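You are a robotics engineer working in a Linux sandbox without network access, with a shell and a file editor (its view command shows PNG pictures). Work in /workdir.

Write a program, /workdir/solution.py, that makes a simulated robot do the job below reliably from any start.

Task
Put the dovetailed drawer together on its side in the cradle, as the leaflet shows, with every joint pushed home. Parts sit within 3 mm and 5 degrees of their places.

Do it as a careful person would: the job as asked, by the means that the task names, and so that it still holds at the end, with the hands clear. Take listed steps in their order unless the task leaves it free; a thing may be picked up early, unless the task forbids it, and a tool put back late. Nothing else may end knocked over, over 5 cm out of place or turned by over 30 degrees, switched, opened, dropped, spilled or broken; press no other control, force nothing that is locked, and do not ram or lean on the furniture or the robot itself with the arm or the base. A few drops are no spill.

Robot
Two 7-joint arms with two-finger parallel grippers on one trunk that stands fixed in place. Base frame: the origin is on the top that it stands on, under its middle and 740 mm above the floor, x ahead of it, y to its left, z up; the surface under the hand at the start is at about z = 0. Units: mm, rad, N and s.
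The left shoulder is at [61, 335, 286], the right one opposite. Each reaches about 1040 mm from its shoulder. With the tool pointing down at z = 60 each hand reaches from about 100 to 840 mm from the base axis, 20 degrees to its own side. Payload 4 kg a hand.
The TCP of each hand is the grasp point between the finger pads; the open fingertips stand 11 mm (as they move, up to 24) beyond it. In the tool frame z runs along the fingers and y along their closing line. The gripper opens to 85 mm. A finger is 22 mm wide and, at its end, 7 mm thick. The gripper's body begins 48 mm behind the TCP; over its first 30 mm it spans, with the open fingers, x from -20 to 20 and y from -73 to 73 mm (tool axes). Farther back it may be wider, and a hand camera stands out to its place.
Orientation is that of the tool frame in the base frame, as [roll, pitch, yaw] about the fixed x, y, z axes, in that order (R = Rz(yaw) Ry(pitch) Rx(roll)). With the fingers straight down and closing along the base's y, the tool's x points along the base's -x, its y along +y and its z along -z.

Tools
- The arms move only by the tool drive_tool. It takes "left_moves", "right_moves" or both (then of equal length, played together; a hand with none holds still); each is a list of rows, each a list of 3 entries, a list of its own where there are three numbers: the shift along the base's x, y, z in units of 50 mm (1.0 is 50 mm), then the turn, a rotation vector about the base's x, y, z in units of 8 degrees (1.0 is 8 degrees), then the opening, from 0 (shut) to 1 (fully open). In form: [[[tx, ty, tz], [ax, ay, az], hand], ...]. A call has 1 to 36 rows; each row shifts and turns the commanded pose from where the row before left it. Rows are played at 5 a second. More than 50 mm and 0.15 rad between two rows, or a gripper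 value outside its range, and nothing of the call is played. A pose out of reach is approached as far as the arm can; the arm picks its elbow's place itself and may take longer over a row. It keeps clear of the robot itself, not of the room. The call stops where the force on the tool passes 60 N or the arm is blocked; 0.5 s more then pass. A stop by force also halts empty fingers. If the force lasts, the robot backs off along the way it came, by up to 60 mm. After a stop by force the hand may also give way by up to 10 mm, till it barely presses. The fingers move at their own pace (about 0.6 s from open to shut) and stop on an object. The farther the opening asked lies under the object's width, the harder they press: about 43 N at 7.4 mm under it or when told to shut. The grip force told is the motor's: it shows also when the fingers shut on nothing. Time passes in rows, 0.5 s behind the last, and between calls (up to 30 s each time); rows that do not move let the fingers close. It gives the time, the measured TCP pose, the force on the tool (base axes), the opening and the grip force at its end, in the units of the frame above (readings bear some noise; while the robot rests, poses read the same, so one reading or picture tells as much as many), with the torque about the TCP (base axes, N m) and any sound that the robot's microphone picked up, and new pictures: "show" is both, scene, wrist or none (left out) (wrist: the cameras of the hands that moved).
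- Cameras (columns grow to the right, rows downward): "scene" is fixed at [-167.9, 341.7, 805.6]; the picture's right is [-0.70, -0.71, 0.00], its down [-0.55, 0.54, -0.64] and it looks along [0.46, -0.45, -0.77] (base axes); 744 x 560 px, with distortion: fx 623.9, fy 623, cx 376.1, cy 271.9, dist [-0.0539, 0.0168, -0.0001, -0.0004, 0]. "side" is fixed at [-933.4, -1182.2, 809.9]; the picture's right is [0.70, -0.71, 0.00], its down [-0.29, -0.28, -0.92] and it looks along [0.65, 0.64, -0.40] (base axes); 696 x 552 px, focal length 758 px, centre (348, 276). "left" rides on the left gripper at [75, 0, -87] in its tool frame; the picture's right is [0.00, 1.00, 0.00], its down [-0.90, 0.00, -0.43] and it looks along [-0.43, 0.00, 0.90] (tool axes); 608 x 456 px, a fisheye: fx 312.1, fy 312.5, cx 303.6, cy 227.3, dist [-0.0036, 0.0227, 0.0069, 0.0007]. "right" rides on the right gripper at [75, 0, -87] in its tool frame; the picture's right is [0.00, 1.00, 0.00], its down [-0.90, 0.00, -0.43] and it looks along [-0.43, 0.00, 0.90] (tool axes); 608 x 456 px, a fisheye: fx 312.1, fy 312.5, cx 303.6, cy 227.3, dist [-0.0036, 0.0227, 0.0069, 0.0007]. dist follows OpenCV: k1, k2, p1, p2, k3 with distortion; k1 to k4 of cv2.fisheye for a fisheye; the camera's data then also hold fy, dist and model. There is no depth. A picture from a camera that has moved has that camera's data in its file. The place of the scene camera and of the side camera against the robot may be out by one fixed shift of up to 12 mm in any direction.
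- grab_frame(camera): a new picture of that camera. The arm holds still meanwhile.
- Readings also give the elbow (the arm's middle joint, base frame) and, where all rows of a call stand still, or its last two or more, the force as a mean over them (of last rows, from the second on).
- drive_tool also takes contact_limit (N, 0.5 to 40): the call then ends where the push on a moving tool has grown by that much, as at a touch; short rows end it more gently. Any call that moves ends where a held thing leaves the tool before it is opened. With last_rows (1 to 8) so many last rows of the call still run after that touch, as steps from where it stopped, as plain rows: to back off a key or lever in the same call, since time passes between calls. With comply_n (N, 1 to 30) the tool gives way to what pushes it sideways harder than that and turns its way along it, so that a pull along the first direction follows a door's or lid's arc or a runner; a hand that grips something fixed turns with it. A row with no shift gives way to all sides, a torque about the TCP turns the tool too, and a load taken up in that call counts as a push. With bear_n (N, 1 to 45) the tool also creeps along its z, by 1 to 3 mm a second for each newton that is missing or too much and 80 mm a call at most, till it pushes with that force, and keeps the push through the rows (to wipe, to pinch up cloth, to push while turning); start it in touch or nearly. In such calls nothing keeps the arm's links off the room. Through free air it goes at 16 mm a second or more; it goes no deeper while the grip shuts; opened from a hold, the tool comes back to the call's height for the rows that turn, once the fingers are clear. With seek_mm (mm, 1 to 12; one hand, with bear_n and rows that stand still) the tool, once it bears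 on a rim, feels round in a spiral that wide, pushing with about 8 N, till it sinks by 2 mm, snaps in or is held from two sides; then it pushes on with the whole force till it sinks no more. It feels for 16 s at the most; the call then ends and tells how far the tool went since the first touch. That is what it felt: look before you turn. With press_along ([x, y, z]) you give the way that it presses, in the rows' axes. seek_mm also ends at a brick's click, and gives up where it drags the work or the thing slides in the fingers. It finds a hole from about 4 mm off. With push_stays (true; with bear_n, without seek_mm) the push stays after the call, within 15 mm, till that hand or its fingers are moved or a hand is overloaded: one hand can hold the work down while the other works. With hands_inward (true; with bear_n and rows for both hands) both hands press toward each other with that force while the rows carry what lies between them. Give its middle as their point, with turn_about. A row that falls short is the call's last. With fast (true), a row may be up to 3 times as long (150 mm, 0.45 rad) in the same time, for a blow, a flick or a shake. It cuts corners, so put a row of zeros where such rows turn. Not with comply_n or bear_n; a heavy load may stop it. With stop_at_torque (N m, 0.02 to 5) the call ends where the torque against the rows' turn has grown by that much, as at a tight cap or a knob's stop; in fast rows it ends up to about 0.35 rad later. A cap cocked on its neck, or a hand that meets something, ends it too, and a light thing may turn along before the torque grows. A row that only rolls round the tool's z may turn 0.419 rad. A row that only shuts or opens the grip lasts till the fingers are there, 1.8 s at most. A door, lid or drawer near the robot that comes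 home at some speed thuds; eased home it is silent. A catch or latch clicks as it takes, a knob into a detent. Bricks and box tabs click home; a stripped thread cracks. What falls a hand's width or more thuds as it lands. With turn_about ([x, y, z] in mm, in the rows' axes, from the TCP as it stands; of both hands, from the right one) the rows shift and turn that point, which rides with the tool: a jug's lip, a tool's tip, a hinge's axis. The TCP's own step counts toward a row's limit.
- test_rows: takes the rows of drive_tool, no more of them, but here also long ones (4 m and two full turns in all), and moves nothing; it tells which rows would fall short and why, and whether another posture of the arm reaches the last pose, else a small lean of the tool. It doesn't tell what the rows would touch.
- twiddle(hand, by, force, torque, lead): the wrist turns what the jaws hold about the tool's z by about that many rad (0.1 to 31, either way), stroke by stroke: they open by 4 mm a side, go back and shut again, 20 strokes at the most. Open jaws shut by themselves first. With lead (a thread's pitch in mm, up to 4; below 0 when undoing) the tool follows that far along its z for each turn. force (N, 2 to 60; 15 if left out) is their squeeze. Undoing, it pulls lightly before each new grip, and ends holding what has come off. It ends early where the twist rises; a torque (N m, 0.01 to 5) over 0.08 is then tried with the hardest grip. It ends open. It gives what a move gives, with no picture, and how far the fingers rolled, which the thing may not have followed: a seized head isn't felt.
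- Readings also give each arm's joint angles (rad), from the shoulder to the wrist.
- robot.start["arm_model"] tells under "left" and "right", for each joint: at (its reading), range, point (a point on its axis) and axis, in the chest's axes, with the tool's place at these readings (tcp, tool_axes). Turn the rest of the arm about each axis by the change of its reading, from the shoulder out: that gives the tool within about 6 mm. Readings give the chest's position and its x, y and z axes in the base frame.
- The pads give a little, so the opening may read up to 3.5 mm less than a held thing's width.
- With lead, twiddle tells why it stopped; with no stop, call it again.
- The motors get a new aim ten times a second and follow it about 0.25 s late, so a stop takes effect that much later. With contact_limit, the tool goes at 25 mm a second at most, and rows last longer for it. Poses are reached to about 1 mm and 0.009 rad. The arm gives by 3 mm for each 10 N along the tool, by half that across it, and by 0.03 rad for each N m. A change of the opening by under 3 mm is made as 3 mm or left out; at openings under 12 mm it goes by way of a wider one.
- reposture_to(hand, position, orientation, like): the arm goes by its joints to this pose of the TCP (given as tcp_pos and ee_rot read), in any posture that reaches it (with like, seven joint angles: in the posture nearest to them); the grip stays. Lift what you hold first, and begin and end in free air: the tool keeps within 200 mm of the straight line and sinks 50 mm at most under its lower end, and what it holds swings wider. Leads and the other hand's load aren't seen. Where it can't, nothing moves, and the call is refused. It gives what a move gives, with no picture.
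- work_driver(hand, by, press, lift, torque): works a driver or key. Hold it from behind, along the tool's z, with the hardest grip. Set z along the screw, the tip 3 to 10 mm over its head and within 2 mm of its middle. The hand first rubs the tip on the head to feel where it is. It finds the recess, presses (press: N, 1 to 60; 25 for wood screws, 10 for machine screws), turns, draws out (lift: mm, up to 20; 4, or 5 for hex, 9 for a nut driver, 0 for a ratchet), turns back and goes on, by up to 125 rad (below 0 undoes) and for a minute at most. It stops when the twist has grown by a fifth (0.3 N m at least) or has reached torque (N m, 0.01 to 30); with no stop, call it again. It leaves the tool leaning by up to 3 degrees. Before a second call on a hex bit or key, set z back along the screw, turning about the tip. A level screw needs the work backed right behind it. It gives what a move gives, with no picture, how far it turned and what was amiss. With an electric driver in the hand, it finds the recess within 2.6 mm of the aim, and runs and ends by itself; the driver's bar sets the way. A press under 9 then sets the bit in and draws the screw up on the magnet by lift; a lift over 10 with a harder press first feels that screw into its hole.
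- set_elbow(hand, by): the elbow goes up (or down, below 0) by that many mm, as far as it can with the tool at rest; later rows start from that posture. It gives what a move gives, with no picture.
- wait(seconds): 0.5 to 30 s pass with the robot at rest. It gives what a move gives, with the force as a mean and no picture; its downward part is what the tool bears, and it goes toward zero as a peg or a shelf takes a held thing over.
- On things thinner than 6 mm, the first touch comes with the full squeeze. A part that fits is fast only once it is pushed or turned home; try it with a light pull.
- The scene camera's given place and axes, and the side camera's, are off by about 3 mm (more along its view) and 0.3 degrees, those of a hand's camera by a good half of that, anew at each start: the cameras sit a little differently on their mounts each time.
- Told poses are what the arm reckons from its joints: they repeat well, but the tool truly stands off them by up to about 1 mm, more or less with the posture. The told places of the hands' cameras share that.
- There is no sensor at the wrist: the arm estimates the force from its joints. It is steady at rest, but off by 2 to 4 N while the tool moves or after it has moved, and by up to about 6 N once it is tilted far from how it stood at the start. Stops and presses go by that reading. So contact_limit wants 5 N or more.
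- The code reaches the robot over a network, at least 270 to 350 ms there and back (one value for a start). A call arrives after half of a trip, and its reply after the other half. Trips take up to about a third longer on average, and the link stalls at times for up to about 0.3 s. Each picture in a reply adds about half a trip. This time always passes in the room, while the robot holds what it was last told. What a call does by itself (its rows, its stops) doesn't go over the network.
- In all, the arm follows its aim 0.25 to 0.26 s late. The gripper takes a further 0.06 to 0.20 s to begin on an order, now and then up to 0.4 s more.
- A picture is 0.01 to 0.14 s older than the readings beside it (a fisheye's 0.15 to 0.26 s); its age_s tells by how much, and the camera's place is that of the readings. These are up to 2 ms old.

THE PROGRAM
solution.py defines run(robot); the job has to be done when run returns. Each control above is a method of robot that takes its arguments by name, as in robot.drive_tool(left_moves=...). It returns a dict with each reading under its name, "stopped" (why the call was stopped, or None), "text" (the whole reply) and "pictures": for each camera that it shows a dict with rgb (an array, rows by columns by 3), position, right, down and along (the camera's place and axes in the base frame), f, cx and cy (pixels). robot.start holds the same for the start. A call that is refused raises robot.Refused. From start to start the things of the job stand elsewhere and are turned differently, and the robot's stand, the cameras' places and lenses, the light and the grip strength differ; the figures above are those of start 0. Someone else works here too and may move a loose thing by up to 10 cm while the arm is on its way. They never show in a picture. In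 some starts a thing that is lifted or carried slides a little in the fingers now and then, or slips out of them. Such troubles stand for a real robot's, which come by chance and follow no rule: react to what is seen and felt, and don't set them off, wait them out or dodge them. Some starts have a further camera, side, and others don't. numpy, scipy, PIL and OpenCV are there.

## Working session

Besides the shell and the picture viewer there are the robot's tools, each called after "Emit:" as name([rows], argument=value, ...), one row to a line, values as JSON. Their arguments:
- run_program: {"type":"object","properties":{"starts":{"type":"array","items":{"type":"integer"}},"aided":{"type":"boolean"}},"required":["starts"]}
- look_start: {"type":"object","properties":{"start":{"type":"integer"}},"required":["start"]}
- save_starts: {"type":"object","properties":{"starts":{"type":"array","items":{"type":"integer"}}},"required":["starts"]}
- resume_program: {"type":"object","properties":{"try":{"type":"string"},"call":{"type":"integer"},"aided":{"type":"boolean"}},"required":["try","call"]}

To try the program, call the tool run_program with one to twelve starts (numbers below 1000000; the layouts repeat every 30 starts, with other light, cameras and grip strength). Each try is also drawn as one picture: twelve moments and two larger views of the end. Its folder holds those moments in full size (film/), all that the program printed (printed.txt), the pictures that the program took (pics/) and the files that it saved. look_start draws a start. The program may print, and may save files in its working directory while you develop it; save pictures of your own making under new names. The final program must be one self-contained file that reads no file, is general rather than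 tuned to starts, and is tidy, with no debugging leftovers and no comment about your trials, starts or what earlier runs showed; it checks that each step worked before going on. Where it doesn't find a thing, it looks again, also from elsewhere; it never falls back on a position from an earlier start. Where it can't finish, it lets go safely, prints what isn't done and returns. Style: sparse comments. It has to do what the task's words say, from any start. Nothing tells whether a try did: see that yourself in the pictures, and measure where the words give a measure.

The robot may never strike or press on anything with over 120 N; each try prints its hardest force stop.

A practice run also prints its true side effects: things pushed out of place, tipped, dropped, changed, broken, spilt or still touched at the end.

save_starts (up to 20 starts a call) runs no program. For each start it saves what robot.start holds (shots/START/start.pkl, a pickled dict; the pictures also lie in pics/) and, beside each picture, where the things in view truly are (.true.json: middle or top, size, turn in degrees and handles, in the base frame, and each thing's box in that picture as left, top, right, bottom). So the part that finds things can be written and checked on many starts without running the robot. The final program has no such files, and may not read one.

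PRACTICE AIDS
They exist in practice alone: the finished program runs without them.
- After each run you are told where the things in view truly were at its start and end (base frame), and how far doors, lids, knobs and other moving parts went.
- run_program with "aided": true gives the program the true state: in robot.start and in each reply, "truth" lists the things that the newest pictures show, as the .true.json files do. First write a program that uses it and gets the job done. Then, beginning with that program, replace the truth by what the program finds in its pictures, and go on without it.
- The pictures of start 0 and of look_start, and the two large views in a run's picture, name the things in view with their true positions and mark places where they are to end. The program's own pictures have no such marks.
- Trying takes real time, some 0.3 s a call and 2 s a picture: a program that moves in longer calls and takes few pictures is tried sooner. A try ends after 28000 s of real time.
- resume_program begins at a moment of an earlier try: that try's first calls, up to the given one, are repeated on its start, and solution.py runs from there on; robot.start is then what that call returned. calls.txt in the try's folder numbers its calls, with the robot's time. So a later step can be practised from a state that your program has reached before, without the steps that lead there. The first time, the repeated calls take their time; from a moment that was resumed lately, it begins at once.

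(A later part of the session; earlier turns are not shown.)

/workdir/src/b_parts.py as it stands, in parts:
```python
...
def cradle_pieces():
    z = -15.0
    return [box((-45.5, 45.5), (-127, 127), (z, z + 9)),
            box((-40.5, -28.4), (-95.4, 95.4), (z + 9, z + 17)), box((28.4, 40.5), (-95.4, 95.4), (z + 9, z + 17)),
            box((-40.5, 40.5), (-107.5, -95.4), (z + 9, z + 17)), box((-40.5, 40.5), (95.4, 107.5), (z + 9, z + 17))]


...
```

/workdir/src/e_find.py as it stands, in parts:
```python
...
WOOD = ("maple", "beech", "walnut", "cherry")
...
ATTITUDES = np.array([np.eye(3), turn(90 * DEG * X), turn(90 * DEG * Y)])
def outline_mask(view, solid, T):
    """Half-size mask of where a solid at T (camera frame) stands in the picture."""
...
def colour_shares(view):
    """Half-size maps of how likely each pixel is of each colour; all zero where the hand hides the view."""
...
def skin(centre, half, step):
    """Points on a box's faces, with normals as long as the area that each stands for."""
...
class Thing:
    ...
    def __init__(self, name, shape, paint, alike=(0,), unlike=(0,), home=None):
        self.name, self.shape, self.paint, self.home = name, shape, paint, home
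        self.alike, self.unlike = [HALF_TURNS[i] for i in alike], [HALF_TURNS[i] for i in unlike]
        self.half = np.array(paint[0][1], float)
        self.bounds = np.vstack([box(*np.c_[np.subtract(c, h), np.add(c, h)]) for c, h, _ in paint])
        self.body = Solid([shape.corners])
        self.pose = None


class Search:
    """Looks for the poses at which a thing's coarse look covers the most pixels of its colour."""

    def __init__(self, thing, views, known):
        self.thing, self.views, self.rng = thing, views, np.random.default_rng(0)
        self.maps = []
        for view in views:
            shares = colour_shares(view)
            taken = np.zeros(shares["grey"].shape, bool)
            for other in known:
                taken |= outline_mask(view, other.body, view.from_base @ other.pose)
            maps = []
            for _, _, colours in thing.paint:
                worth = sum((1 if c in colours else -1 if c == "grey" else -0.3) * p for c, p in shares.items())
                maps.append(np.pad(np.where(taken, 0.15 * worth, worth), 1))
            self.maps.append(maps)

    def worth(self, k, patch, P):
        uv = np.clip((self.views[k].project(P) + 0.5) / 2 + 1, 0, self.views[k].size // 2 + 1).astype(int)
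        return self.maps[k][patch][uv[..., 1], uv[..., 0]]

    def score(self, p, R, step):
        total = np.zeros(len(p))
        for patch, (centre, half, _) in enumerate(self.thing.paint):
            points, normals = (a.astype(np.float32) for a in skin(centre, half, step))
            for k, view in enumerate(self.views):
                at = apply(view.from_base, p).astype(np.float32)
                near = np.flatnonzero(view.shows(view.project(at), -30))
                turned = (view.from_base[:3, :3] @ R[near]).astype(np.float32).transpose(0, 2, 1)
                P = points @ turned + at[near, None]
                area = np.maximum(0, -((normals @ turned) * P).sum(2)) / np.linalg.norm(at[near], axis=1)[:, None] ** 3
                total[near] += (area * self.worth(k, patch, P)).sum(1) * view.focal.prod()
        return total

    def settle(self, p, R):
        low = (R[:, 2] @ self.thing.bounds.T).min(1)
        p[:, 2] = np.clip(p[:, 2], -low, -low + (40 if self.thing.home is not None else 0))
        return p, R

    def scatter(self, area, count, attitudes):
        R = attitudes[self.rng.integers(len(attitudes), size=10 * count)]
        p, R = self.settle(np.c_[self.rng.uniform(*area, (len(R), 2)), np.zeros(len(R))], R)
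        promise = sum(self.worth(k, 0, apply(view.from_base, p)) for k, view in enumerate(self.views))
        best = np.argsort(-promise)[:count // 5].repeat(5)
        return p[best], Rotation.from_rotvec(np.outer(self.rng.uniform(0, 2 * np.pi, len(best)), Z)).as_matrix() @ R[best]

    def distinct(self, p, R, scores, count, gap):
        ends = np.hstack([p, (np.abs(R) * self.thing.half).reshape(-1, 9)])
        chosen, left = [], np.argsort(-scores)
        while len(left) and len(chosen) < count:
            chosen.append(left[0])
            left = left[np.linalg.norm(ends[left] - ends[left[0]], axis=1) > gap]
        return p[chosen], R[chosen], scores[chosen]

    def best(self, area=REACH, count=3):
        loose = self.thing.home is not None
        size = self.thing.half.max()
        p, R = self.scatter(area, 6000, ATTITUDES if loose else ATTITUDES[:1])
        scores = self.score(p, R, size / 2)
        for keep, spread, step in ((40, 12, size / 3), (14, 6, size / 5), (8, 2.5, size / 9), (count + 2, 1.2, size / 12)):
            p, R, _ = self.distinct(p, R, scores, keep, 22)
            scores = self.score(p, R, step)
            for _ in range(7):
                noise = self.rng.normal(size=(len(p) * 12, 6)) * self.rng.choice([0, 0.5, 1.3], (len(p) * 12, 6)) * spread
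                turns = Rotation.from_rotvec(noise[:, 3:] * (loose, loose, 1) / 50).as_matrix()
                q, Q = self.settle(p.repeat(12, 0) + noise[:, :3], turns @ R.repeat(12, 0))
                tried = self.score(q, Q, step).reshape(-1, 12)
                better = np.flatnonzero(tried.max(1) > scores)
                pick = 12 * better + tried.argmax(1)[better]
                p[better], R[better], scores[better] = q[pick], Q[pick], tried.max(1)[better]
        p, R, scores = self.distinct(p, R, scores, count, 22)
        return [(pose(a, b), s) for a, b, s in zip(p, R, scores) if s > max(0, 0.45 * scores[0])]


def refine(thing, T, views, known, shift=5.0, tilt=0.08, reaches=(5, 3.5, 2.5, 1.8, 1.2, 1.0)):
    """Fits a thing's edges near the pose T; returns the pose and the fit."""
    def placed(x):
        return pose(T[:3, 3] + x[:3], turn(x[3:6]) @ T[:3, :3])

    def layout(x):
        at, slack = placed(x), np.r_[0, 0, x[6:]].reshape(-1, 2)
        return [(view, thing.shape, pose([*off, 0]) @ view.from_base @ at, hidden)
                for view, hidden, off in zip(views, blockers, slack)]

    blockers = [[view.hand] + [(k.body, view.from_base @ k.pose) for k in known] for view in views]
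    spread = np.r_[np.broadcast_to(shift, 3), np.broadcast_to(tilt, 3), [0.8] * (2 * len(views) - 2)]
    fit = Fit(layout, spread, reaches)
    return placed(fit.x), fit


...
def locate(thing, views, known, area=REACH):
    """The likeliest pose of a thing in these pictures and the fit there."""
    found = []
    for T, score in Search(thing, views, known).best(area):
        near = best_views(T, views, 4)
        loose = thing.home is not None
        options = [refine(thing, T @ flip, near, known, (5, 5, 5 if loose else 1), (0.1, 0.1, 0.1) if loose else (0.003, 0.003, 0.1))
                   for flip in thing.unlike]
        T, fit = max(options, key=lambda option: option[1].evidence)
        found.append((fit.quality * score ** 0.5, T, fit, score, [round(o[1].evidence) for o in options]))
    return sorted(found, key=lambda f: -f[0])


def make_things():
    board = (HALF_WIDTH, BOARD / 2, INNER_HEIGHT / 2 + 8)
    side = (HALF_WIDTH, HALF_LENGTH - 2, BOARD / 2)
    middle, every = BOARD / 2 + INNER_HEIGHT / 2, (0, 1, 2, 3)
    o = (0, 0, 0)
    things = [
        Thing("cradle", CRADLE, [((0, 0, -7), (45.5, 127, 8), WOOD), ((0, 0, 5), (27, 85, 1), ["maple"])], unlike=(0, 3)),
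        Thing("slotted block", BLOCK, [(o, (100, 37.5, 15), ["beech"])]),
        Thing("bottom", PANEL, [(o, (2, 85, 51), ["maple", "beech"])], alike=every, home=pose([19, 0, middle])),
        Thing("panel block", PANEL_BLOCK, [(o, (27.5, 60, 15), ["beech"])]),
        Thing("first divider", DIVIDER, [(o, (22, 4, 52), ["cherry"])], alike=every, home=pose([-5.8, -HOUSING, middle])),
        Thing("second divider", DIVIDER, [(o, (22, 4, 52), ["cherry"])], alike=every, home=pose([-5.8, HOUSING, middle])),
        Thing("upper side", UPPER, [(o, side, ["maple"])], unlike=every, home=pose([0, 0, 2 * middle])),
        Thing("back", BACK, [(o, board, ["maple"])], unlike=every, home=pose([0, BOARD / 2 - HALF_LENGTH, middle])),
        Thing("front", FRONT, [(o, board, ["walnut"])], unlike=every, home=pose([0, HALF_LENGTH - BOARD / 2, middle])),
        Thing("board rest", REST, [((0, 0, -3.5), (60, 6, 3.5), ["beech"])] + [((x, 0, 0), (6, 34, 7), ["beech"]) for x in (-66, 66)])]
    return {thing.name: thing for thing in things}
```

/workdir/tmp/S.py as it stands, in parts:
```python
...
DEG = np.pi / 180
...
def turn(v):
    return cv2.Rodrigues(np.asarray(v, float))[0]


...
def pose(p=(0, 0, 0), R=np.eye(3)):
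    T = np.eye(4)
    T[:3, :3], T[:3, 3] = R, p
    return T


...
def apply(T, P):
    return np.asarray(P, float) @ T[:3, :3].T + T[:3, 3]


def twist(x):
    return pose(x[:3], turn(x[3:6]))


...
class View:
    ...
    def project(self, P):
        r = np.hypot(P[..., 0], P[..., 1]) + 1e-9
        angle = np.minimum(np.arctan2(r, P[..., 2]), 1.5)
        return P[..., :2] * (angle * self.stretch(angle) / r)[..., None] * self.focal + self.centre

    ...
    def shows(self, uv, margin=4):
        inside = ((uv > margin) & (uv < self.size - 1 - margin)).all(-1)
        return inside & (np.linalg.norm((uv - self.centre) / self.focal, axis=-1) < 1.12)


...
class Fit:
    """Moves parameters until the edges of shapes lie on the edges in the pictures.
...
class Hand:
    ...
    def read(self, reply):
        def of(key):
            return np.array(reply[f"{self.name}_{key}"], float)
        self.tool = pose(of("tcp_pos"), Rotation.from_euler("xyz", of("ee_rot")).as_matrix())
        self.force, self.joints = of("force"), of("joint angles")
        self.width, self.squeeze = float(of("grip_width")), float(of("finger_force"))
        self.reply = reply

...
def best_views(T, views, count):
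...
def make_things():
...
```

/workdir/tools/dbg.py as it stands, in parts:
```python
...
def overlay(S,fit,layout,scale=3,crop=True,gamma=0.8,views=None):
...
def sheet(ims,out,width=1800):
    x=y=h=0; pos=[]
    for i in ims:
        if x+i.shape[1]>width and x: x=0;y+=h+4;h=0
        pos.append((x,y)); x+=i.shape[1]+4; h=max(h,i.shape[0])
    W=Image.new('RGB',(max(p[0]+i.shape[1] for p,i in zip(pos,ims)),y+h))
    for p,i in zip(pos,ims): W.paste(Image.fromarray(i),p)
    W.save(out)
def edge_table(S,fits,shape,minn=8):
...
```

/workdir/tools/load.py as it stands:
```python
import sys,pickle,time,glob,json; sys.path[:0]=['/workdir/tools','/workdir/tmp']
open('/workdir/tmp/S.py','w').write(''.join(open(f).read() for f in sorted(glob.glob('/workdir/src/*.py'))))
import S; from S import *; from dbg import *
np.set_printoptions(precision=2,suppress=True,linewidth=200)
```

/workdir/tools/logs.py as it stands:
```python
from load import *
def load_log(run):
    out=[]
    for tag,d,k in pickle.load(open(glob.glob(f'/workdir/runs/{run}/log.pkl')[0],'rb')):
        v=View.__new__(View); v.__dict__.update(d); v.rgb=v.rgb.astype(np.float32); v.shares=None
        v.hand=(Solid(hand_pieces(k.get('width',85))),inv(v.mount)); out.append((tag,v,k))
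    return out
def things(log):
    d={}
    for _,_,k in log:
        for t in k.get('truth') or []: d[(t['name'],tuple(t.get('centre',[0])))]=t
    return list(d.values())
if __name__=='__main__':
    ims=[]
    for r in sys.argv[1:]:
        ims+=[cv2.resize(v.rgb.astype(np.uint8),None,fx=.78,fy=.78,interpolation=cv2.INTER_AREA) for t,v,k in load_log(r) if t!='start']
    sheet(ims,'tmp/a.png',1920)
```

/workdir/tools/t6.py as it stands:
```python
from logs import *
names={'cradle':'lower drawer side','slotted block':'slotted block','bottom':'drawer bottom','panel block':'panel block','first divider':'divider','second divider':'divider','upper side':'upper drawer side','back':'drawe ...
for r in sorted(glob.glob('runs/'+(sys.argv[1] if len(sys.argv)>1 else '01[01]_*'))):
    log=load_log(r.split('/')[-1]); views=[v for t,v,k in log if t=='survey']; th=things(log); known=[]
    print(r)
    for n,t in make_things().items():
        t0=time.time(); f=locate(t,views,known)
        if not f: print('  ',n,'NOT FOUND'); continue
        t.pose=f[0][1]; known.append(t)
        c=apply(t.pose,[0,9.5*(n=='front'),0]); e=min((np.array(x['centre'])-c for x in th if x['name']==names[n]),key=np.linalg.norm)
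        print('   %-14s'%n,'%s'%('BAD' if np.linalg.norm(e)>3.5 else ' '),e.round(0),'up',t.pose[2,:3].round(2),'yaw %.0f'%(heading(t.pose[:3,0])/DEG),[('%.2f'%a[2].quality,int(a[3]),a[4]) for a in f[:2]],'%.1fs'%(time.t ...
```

View /workdir/start0/pics/000_scene.png

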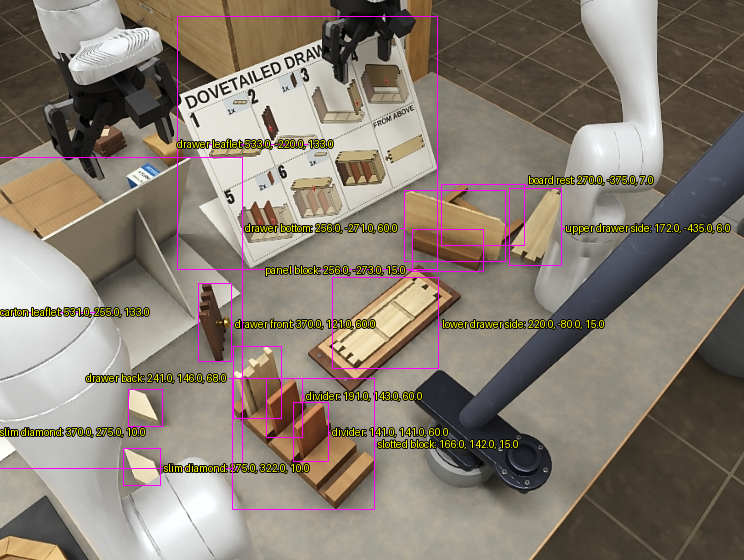

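```bash
cd /workdir; python - <<'E'
import re
s=open('src/e_find.py').read()
a=s.index('class Search:'); b=s.index('def refine(')
new='''class Search:
    """Looks for the poses at which a thing's coarse look covers the most pixels of its colour."""

    def __init__(self, thing, views, known, area):
        self.thing, self.views, self.area, self.rng = thing, views, area, np.random.default_rng(0)
        self.maps = []
        for view in views:
            shares = colour_shares(view)
            claims = [(other.colours, outline_mask(view, other.body, view.from_base @ other.pose)) for other in known]
            covered = sum((mask for _, mask in claims), np.zeros(shares["grey"].shape)) > 0
            maps = []
            for _, _, colours in thing.paint:
                worth = 0
                for colour, share in shares.items():
                    claimed = sum((mask for own, mask in claims if colour in own), np.zeros(share.shape)) > 0
                    gain = np.where(claimed, 0.15, 1) * colours[colour] if colour in colours else \\
                        np.where(covered, 0.1, 1) * (-1 if colour == "grey" else -0.3)
                    worth = worth + gain * share
                maps.append(np.pad(worth.astype(np.float32), 1))
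            self.maps.append(maps)

    def worth(self, k, patch, P):
        uv = np.clip((self.views[k].project(P) + 0.5) / 2 + 1, 0, self.views[k].size // 2 + 1).astype(int)
        return self.maps[k][patch][uv[..., 1], uv[..., 0]]

    def score(self, p, R, step):
        total = np.zeros(len(p))
        for patch, (centre, half, _) in enumerate(self.thing.paint):
            points, normals = (a.astype(np.float32) for a in skin(centre, half, step))
            for k, view in enumerate(self.views):
                at = apply(view.from_base, p).astype(np.float32)
                near = np.flatnonzero(view.shows(view.project(at), -80))
                turned = (view.from_base[:3, :3] @ R[near]).astype(np.float32).transpose(0, 2, 1)
                P = points @ turned + at[near, None]
                area = np.maximum(0, -((normals @ turned) * P).sum(2)) / (P * P).sum(2) ** 1.5
                total[near] += (area * self.worth(k, patch, P)).sum(1) * view.focal.prod()
        return total

    def settle(self, p, R):
        low = (R[:, 2] @ self.thing.bounds.T).min(1)
        p[:, :2] = np.clip(p[:, :2], *self.area)
        p[:, 2] = np.clip(p[:, 2], -low, -low + (32 if self.thing.loose else 0))
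        return p, R

    def scatter(self, count):
        attitudes = ATTITUDES if self.thing.loose else ATTITUDES[:1]
        R = attitudes[self.rng.integers(len(attitudes), size=12 * count)]
        p, R = self.settle(np.c_[self.rng.uniform(*self.area, (len(R), 2)), np.zeros(len(R))], R)
        worths = np.array([self.worth(k, 0, apply(view.from_base, p)) for k, view in enumerate(self.views)])
        chance = np.maximum(0, worths.sum(0) / ((worths != 0).sum(0) + 0.5)) ** 2 + 1e-4
        pick = self.rng.choice(len(p), count, p=chance / chance.sum())
        return p[pick], Rotation.from_rotvec(np.outer(self.rng.uniform(0, 2 * np.pi, count), Z)).as_matrix() @ R[pick]

    def distinct(self, p, R, scores, count):
        ends = np.hstack([p, (np.abs(R) * self.thing.half).reshape(-1, 9)])
        chosen, left = [], np.argsort(-scores)
        while len(left) and len(chosen) < count:
            chosen.append(left[0])
            left = left[np.linalg.norm(ends[left] - ends[left[0]], axis=1) > 22]
        return p[chosen], R[chosen], scores[chosen]

    def best(self, count=3, brood=14):
        loose, size = self.thing.loose, self.thing.half.max()
        p, R = self.scatter(6000)
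        scores = self.score(p, R, size / 2)
        for keep, spread, step in ((36, 12, size / 3), (14, 6, size / 5), (7, 3, size / 9), (count + 1, 1.5, size / 12)):
            p, R, _ = self.distinct(p, R, scores, keep)
            scores = self.score(p, R, step)
            for _ in range(8):
                shape = (len(p) * brood, 6)
                noise = self.rng.normal(size=shape) * self.rng.choice([0, 0, 0.5, 1.2, 3], shape) * spread
                Q = R.repeat(brood, 0)
                turns = Rotation.from_rotvec(noise[:, 3:] * (loose, loose, 1) / (size + 20)).as_matrix()
                q, Q = self.settle(p.repeat(brood, 0) + (Q @ noise[:, :3, None])[..., 0], turns @ Q)
                tried = self.score(q, Q, step).reshape(-1, brood)
                better = np.flatnonzero(tried.max(1) > scores)
                pick = brood * better + tried.argmax(1)[better]
                p[better], R[better], scores[better] = q[pick], Q[pick], tried.max(1)[better]
        p, R, scores = self.distinct(p, R, scores, count)
        return [(pose(a, b), s) for a, b, s in zip(p, R, scores) if s > max(0, 0.4 * scores[0])]


'''
s=s[:a]+new+s[b:]
s=s.replace("for T, score in Search(thing, views, known).best(area):","for T, score in Search(thing, views, known, area).best():")
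s=s.replace("        self.pose = None\n","        self.colours = {c for _, _, colours in paint for c in colours}\n        self.loose, self.pose = home is not None, None\n")
s=s.replace('''[((0, 0, -7), (45.5, 127, 8), WOOD), ((0, 0, 5), (27, 85, 1), ["maple"])]''','''[((0, 0, -7), (45.5, 127, 8), dict.fromkeys(WOOD, 1)), ((0, 0, 5), (27, 85, 1), maple)]''')
s=s.replace('''["maple", "beech"]''','''{"maple": 1, "beech": 1}''').replace('["beech"]','beech').replace('["maple"]','maple').replace('["cherry"]','{"cherry": 1}').replace('["walnut"]','{"walnut": 1}')
s=s.replace("    o = (0, 0, 0)\n","    o, maple, beech = (0, 0, 0), {\"maple\": 1, \"beech\": 0.2}, {\"beech\": 1}\n")
open('src/e_find.py','w').write(s)
E
(python tools/t6.py '011_start[34]*' > tmp/o1.txt &  python tools/t6.py '01[01]_start[015]*' > tmp/o2.txt; wait); cat tmp/o1.txt tmp/o2.txt | grep -E "runs|BAD|NOT" | cut -c1-200; cat tmp/o1.txt | head -23
```

```text
runs/011_start33
   cradle         BAD [-1.  8.  0.] up [ 0. -0.  1.] yaw 0 [('0.59', 92669, [683, 1412]), ('0.22', 43792, [-1420, -1290])] 2.2s
   first divider  BAD [ 6. -4. 21.] up [0.06 1.   0.05] yaw 75 [('0.39', 6722, [-9]), ('0.28', 6940, [-97])] 0.8s
   board rest     BAD [   7. -882.    0.] up [0. 0. 1.] yaw 168 [('0.17', 2799, [-258]), ('0.17', 2716, [-278])] 0.9s
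runs/011_start38
   bottom         BAD [-2. -7. 11.] up [-0.22 -0.01  0.98] yaw -115 [('0.44', 21426, [69]), ('0.22', 18546, [-250])] 1.1s
   panel block    BAD [ 5.  2. -1.] up [ 0. -0.  1.] yaw -115 [('0.78', 6388, [310]), ('0.18', 2599, [-143])] 1.1s
   first divider  BAD [ 9.  5. 18.] up [0.21 0.97 0.08] yaw 137 [('0.27', 4417, [-102]), ('0.24', 4633, [-107])] 0.8s
   upper side     BAD [ 5.  2. -4.] up [ 0. -0.  1.] yaw -91 [('0.92', 17482, [593, 257, 69, 797])] 1.0s
   board rest     BAD [ 5.  2. -0.] up [ 0. -0.  1.] yaw -180 [('0.71', 5931, [390])] 1.1s
runs/011_start40
   cradle         BAD [  1. -24.  -0.] up [ 0. -0.  1.] yaw 0 [('0.50', 66972, [737, -148]), ('0.46', 64673, [458, -403])] 2.6s
   back           BAD [-1. -2.  9.] up [0.   0.01 1.  ] yaw 99 [('0.71', 7047, [232, 408, 211, 237]), ('0.29', 5825, [-154, -119, -178, -111])] 1.7s
runs/011_start43
   cradle         BAD [ 0. 12. -1.] up [-0. -0.  1.] yaw 0 [('0.60', 91407, [1405, 597]), ('0.45', 76040, [389, -219])] 2.7s
   first divider  BAD [-21. -12.  -0.] up [0.01 0.89 0.45] yaw 115 [('0.30', 8318, [-79])] 0.6s
runs/011_start45
   bottom         BAD [ 1. -2.  3.] up [-0.08 -0.    1.  ] yaw -84 [('0.47', 26550, [110]), ('0.24', 21139, [-196])] 1.2s
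runs/010_start0
   first divider  BAD [ 4.  5. 22.] up [-0.1  -0.99 -0.05] yaw -88 [('0.46', 1841, [53]), ('0.36', 1939, [-13])] 0.8s
runs/010_start1
   cradle         BAD [ -0. -10.  -0.] up [-0.    0.01  1.  ] yaw 0 [('0.59', 62182, [388, 1310]), ('0.44', 58887, [-259, 296])] 2.8s
   bottom         BAD [  3. -11.   5.] up [-0.25 -0.01  0.97] yaw -75 [('0.53', 26090, [193]), ('0.25', 23470, [-208])] 1.1s
   second divider BAD [-4.  1.  2.] up [0.   0.02 1.  ] yaw -86 [('0.58', 2858, [111]), ('0.47', 2784, [49])] 1.0s
runs/011_start50
   bottom         BAD [ 2. -6.  2.] up [-0.07 -0.03  1.  ] yaw -94 [('0.52', 25608, [180]), ('0.29', 19507, [-175])] 1.1s
runs/011_start52
   first divider  BAD [-13.  -1. -10.] up [ 0.21 -0.04  0.98] yaw -179 [('0.31', 3450, [-55]), ('0.18', 6887, [-179])] 0.8s
runs/011_start54
   bottom         BAD [ 2. -5.  3.] up [-0.06 -0.01  1.  ] yaw -71 [('0.60', 26405, [314]), ('0.21', 22184, [-291])] 1.0s
   first divider  BAD [ 5. -1. 21.] up [-0.09  0.97 -0.23] yaw -93 [('0.42', 5899, [23]), ('0.29', 5950, [-87])] 1.1s
   front          BAD [15. 13. -1.] up [-1.    0.    0.01] yaw 156 [('0.85', 5351, [676, 639, 676, 653]), ('0.88', 2816, [93, 123, 96, 144])] 1.9s
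runs/011_start56
   bottom         BAD [ -2. -10.   3.] up [ 0.21 -0.02  0.98] yaw 93 [('0.45', 25419, [73]), ('0.32', 17539, [-102])] 1.0s
   first divider  BAD [-19.  -1.   2.] up [0.02 0.92 0.4 ] yaw 106 [('0.26', 6900, [-110]), ('0.25', 3502, [-124])] 0.6s
runs/011_start58
   bottom         BAD [2. 1. 3.] up [-0.03  0.    1.  ] yaw -100 [('0.59', 25468, [267]), ('0.21', 16579, [-268])] 1.0s
runs/011_start33
   cradle         BAD [-1.  8.  0.] up [ 0. -0.  1.] yaw 0 [('0.59', 92669, [683, 1412]), ('0.22', 43792, [-1420, -1290])] 2.2s
   slotted block    [-0.  1.  2.] up [ 0. -0.  1.] yaw -15 [('0.65', 17370, [639]), ('0.27', 7778, [-246])] 1.1s
   bottom           [-0.  1. -2.] up [0.04 0.   1.  ] yaw 97 [('0.63', 24408, [307]), ('0.23', 23920, [-178])] 1.2s
   panel block      [-0.  1.  1.] up [-0. -0.  1.] yaw 97 [('0.80', 4600, [254]), ('0.14', 9194, [-284])] 0.8s
   first divider  BAD [ 6. -4. 21.] up [0.06 1.   0.05] yaw 75 [('0.39', 6722, [-9]), ('0.28', 6940, [-97])] 0.8s
   second divider   [-1.  0.  1.] up [-0.01 -0.    1.  ] yaw 75 [('0.82', 1625, [247]), ('0.82', 1599, [244])] 0.9s
   upper side       [-0.  1.  1.] up [0.   0.07 1.  ] yaw -56 [('0.89', 15622, [979, -31, 300, 467])] 1.0s
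   back             [0. 0. 1.] up [-0.01  0.    1.  ] yaw 75 [('0.79', 6579, [357, 345, 352, 588]), ('0.32', 5223, [-142, -95, -160, -81])] 1.8s
   front            [-0.  0.  2.] up [ 0. -0.  1.] yaw -71 [('0.85', 7838, [795, 614, 566, 616]), ('0.81', 3224, [57, 55, 84, 57])] 1.8s
   board rest     BAD [   7. -882.    0.] up [0. 0. 1.] yaw 168 [('0.17', 2799, [-258]), ('0.17', 2716, [-278])] 0.9s
runs/011_start38
   cradle           [ 0.  0. -1.] up [-0.  0.  1.] yaw 0 [('0.69', 95104, [919, 2169])] 1.3s
   slotted block    [ 2. -0. -2.] up [-0.  0.  1.] yaw 23 [('0.60', 11095, [460]), ('0.21', 9620, [-378])] 1.0s
   bottom         BAD [-2. -7. 11.] up [-0.22 -0.01  0.98] yaw -115 [('0.44', 21426, [69]), ('0.22', 18546, [-250])] 1.1s
   panel block    BAD [ 5.  2. -1.] up [ 0. -0.  1.] yaw -115 [('0.78', 6388, [310]), ('0.18', 2599, [-143])] 1.1s
   first divider  BAD [ 9.  5. 18.] up [0.21 0.97 0.08] yaw 137 [('0.27', 4417, [-102]), ('0.24', 4633, [-107])] 0.8s
   second divider   [ 2.  2. -2.] up [ 0.03 -0.03  1.  ] yaw -68 [('0.75', 1046, [225]), ('0.78', 973, [167])] 0.8s
   upper side     BAD [ 5.  2. -4.] up [ 0. -0.  1.] yaw -91 [('0.92', 17482, [593, 257, 69, 797])] 1.0s
   back             [-0.  0.  0.] up [-0.  0.  1.] yaw 113 [('0.78', 5736, [330, 414, 313, 574]), ('0.33', 5172, [-86, -88, -79, -138])] 1.6s
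   front            [0. 1. 2.] up [ 0. -0.  1.] yaw -158 [('0.79', 6078, [557, 588, 551, 751]), ('0.17', 5699, [-331, -478, -360, -466])] 1.8s
   board rest     BAD [ 5.  2. -0.] up [ 0. -0.  1.] yaw -180 [('0.71', 5931, [390])] 1.1s
runs/011_start40
```

```bash
cd /workdir; cat > tools/t9.py <<'E'
from logs import *
names={'cradle':'lower drawer side','slotted block':'slotted block','panel block':'panel block','board rest':'board rest'}
which=sys.argv[1]; ims=[]; fits=[]
for r in sorted(glob.glob('runs/011_*')):
    if r.endswith('38'): continue
    log=load_log(r.split('/')[-1]); views=[v for t,v,k in log if t=='survey']; th=things(log)
    t=make_things()[which]; x=[x for x in th if x['name']==names[which]]
    if not x: continue
    x=x[0]; yaw={'cradle':0,'slotted block':x['yaw'],'panel block':x['yaw']+90,'board rest':x['yaw']+90}[which]
    if which=='panel block': yaw=x['yaw']
    T=pose(x['centre'],turn(yaw*DEG*Z))
    for v in best_views(T,views,2):
        lay=lambda x,v=v,T=T:[(v,t.shape,v.from_base@T@twist(x),[v.hand])]
        f=Fit(lay,[2,2,1,.003,.003,.02]); fits.append((f,lay))
        if len(ims)<8: ims+=overlay(S,f,lay,3)
sheet(ims,'tmp/a.png',1900)
edge_table(S,fits,t.shape,25)
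E
python tools/t9.py cradle | awk '$0!~/xx/' | head -120 | grep -E "1(0|2)[0-9]\.|4[05]\.5" 
```

```text
136 mid [-45.5  -0.  -15. ] dir y n 250 dx -1.83 +- 0.75
137 mid [  0. 127. -15.] dir x n 45 dy -0.92 +- 0.24
138 mid [   0. -127.  -15.] dir x n 45 dy -0.66 +- 0.49
139 mid [ 45.5  -0.  -15. ] dir y n 377 dx 1.50 +- 1.20
142 mid [   0. -127.   -6.] dir x n 768 dy 2.21 +- 1.77
144 mid [45.5 -0.  -6. ] dir y n 1425 dx 1.46 +- 0.69
146 mid [-45.5  -0.   -6. ] dir y n 1238 dx -1.68 +- 0.63
147 mid [  0. 127.  -6.] dir x n 671 dy -2.50 +- 1.36
148 mid [-40.5  -0.   -6. ] dir y n 73 dx -0.28 +- 0.07
158 mid [-40.5  -0.    2. ] dir y n 884 dx -0.00 +- 0.25
163 mid [40.5 -0.  -6. ] dir y n 188 dx -0.07 +- 0.17
168 mid [40.5 -0.   2. ] dir y n 939 dx 0.19 +- 0.21
174 mid [   0.  -107.5   -6. ] dir x n 40 dy 0.09 +- 0.30
178 mid [   0.  -107.5    2. ] dir x n 720 dy 0.01 +- 0.34
180 mid [  40.5 -101.5    2. ] dir y n 68 dx 0.15 +- 0.26
182 mid [ -40.5 -101.5    2. ] dir y n 60 dx -0.00 +- 0.19
185 mid [  0.  107.5  -6. ] dir x n 80 dy 0.12 +- 0.10
192 mid [ 40.5 101.4   2. ] dir y n 60 dx 0.22 +- 0.14
194 mid [-40.5 101.4   2. ] dir y n 56 dx 0.10 +- 0.10
195 mid [  0.  107.5   2. ] dir x n 640 dy 0.08 +- 0.25
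```

View /workdir/tmp/a.png

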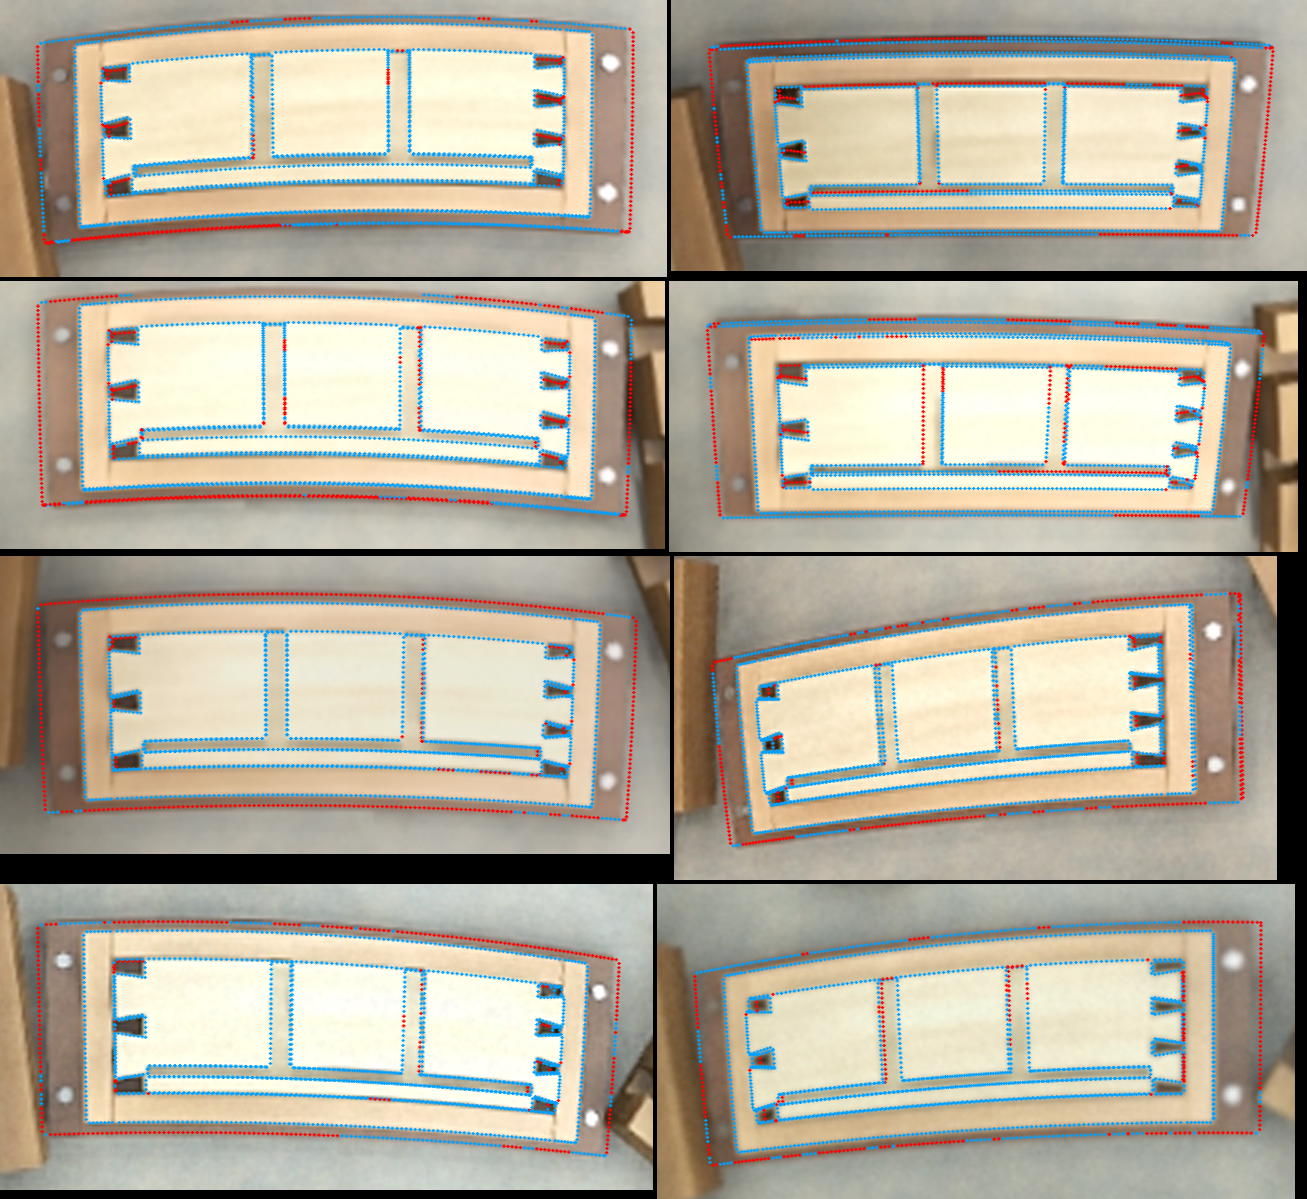

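```bash
cd /workdir; sed -i 's/box((-45.5, 45.5), (-127, 127), (z, z + 9))/box((-47, 47), (-124, 124), (z, z + 9))/' src/b_parts.py; python tools/t9.py 'slotted block' > tmp/o1.txt; cp tmp/a.png tmp/b1.png;  python tools/t9.py 'panel block' > tmp/o2.txt; cp tmp/a.png tmp/b2.png; python tools/t9.py 'board rest' > tmp/o3.txt; cp tmp/a.png tmp/b3.png; python - <<'E'
from PIL import Image
ims=[Image.open(f'/workdir/tmp/b{i}.png') for i in (1,2,3)]
W=Image.new('RGB',(1900,sum(i.height for i in ims))); y=0
for i in ims: W.paste(i,(0,y)); y+=i.height
W.resize((1330,int(W.height*.7))).save('/workdir/tmp/a.png'); print(W.size)
E
awk '$(NF-4)>150' tmp/o1.txt; echo; awk '$(NF-4)>100' tmp/o2.txt; echo;  awk '$(NF-4)>80' tmp/o3.txt
```

```text
(1900, 2666)
1 mid [ -0.   37.5 -15. ] dir x n 160 dy -0.26 +- 0.30
2 mid [ -0.  -37.5 -15. ] dir x n 186 dy 0.07 +- 0.58
15 mid [-82.   0.  -7.] dir y n 159 dx 0.04 +- 0.23
20 mid [-82.   0.  15.] dir y n 234 dx -0.39 +- 0.49
22 mid [-100.    0.   15.] dir y n 225 dx 0.02 +- 0.41
32 mid [-32.   0.  15.] dir y n 238 dx 0.79 +- 1.41
34 mid [-68.   0.  15.] dir y n 264 dx 1.01 +- 0.50
42 mid [ -0.  -37.5  15. ] dir x n 155 dy 0.02 +- 0.33
44 mid [18.  0. 15.] dir y n 304 dx 1.57 +- 1.24
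46 mid [-18.   0.  15.] dir y n 348 dx -0.39 +- 0.75
56 mid [68.  0. 15.] dir y n 281 dx -0.43 +- 0.71
58 mid [32.  0. 15.] dir y n 251 dx -0.26 +- 1.14
59 mid [50.  37.5 15. ] dir x n 153 dy -0.08 +- 0.55
60 mid [82.  0. -7.] dir y n 205 dx -0.10 +- 1.86
68 mid [100.   0.  15.] dir y n 277 dx 0.55 +- 1.13
70 mid [82.  0. 15.] dir y n 247 dx -0.07 +- 1.51

0 mid [-27.5   0.  -15. ] dir y n 213 dx 0.04 +- 0.57
3 mid [ 27.5   0.  -15. ] dir y n 264 dx 0.22 +- 0.62
20 mid [-3.5  0.  15. ] dir y n 590 dx 0.02 +- 1.15
22 mid [-27.5   0.   15. ] dir y n 362 dx -0.27 +- 1.19
32 mid [27.5  0.  15. ] dir y n 546 dx 0.07 +- 0.79
34 mid [ 3.5  0.  15. ] dir y n 363 dx -0.36 +- 1.35

1 mid [ 0.  6. -7.] dir x n 124 dy 0.01 +- 0.87
6 mid [ 0. -6.  0.] dir x n 251 dy -0.59 +- 1.24
11 mid [0. 6. 0.] dir x n 460 dy 0.55 +- 1.00
20 mid [-60.   0.   7.] dir y n 136 dx 1.11 +- 1.24
22 mid [-72.   0.   7.] dir y n 235 dx 0.03 +- 0.34
24 mid [60.  0. -7.] dir y n 119 dx -0.10 +- 1.15
32 mid [72.  0.  7.] dir y n 328 dx -0.18 +- 0.95
34 mid [60.  0.  7.] dir y n 172 dx -2.06 +- 1.06
```

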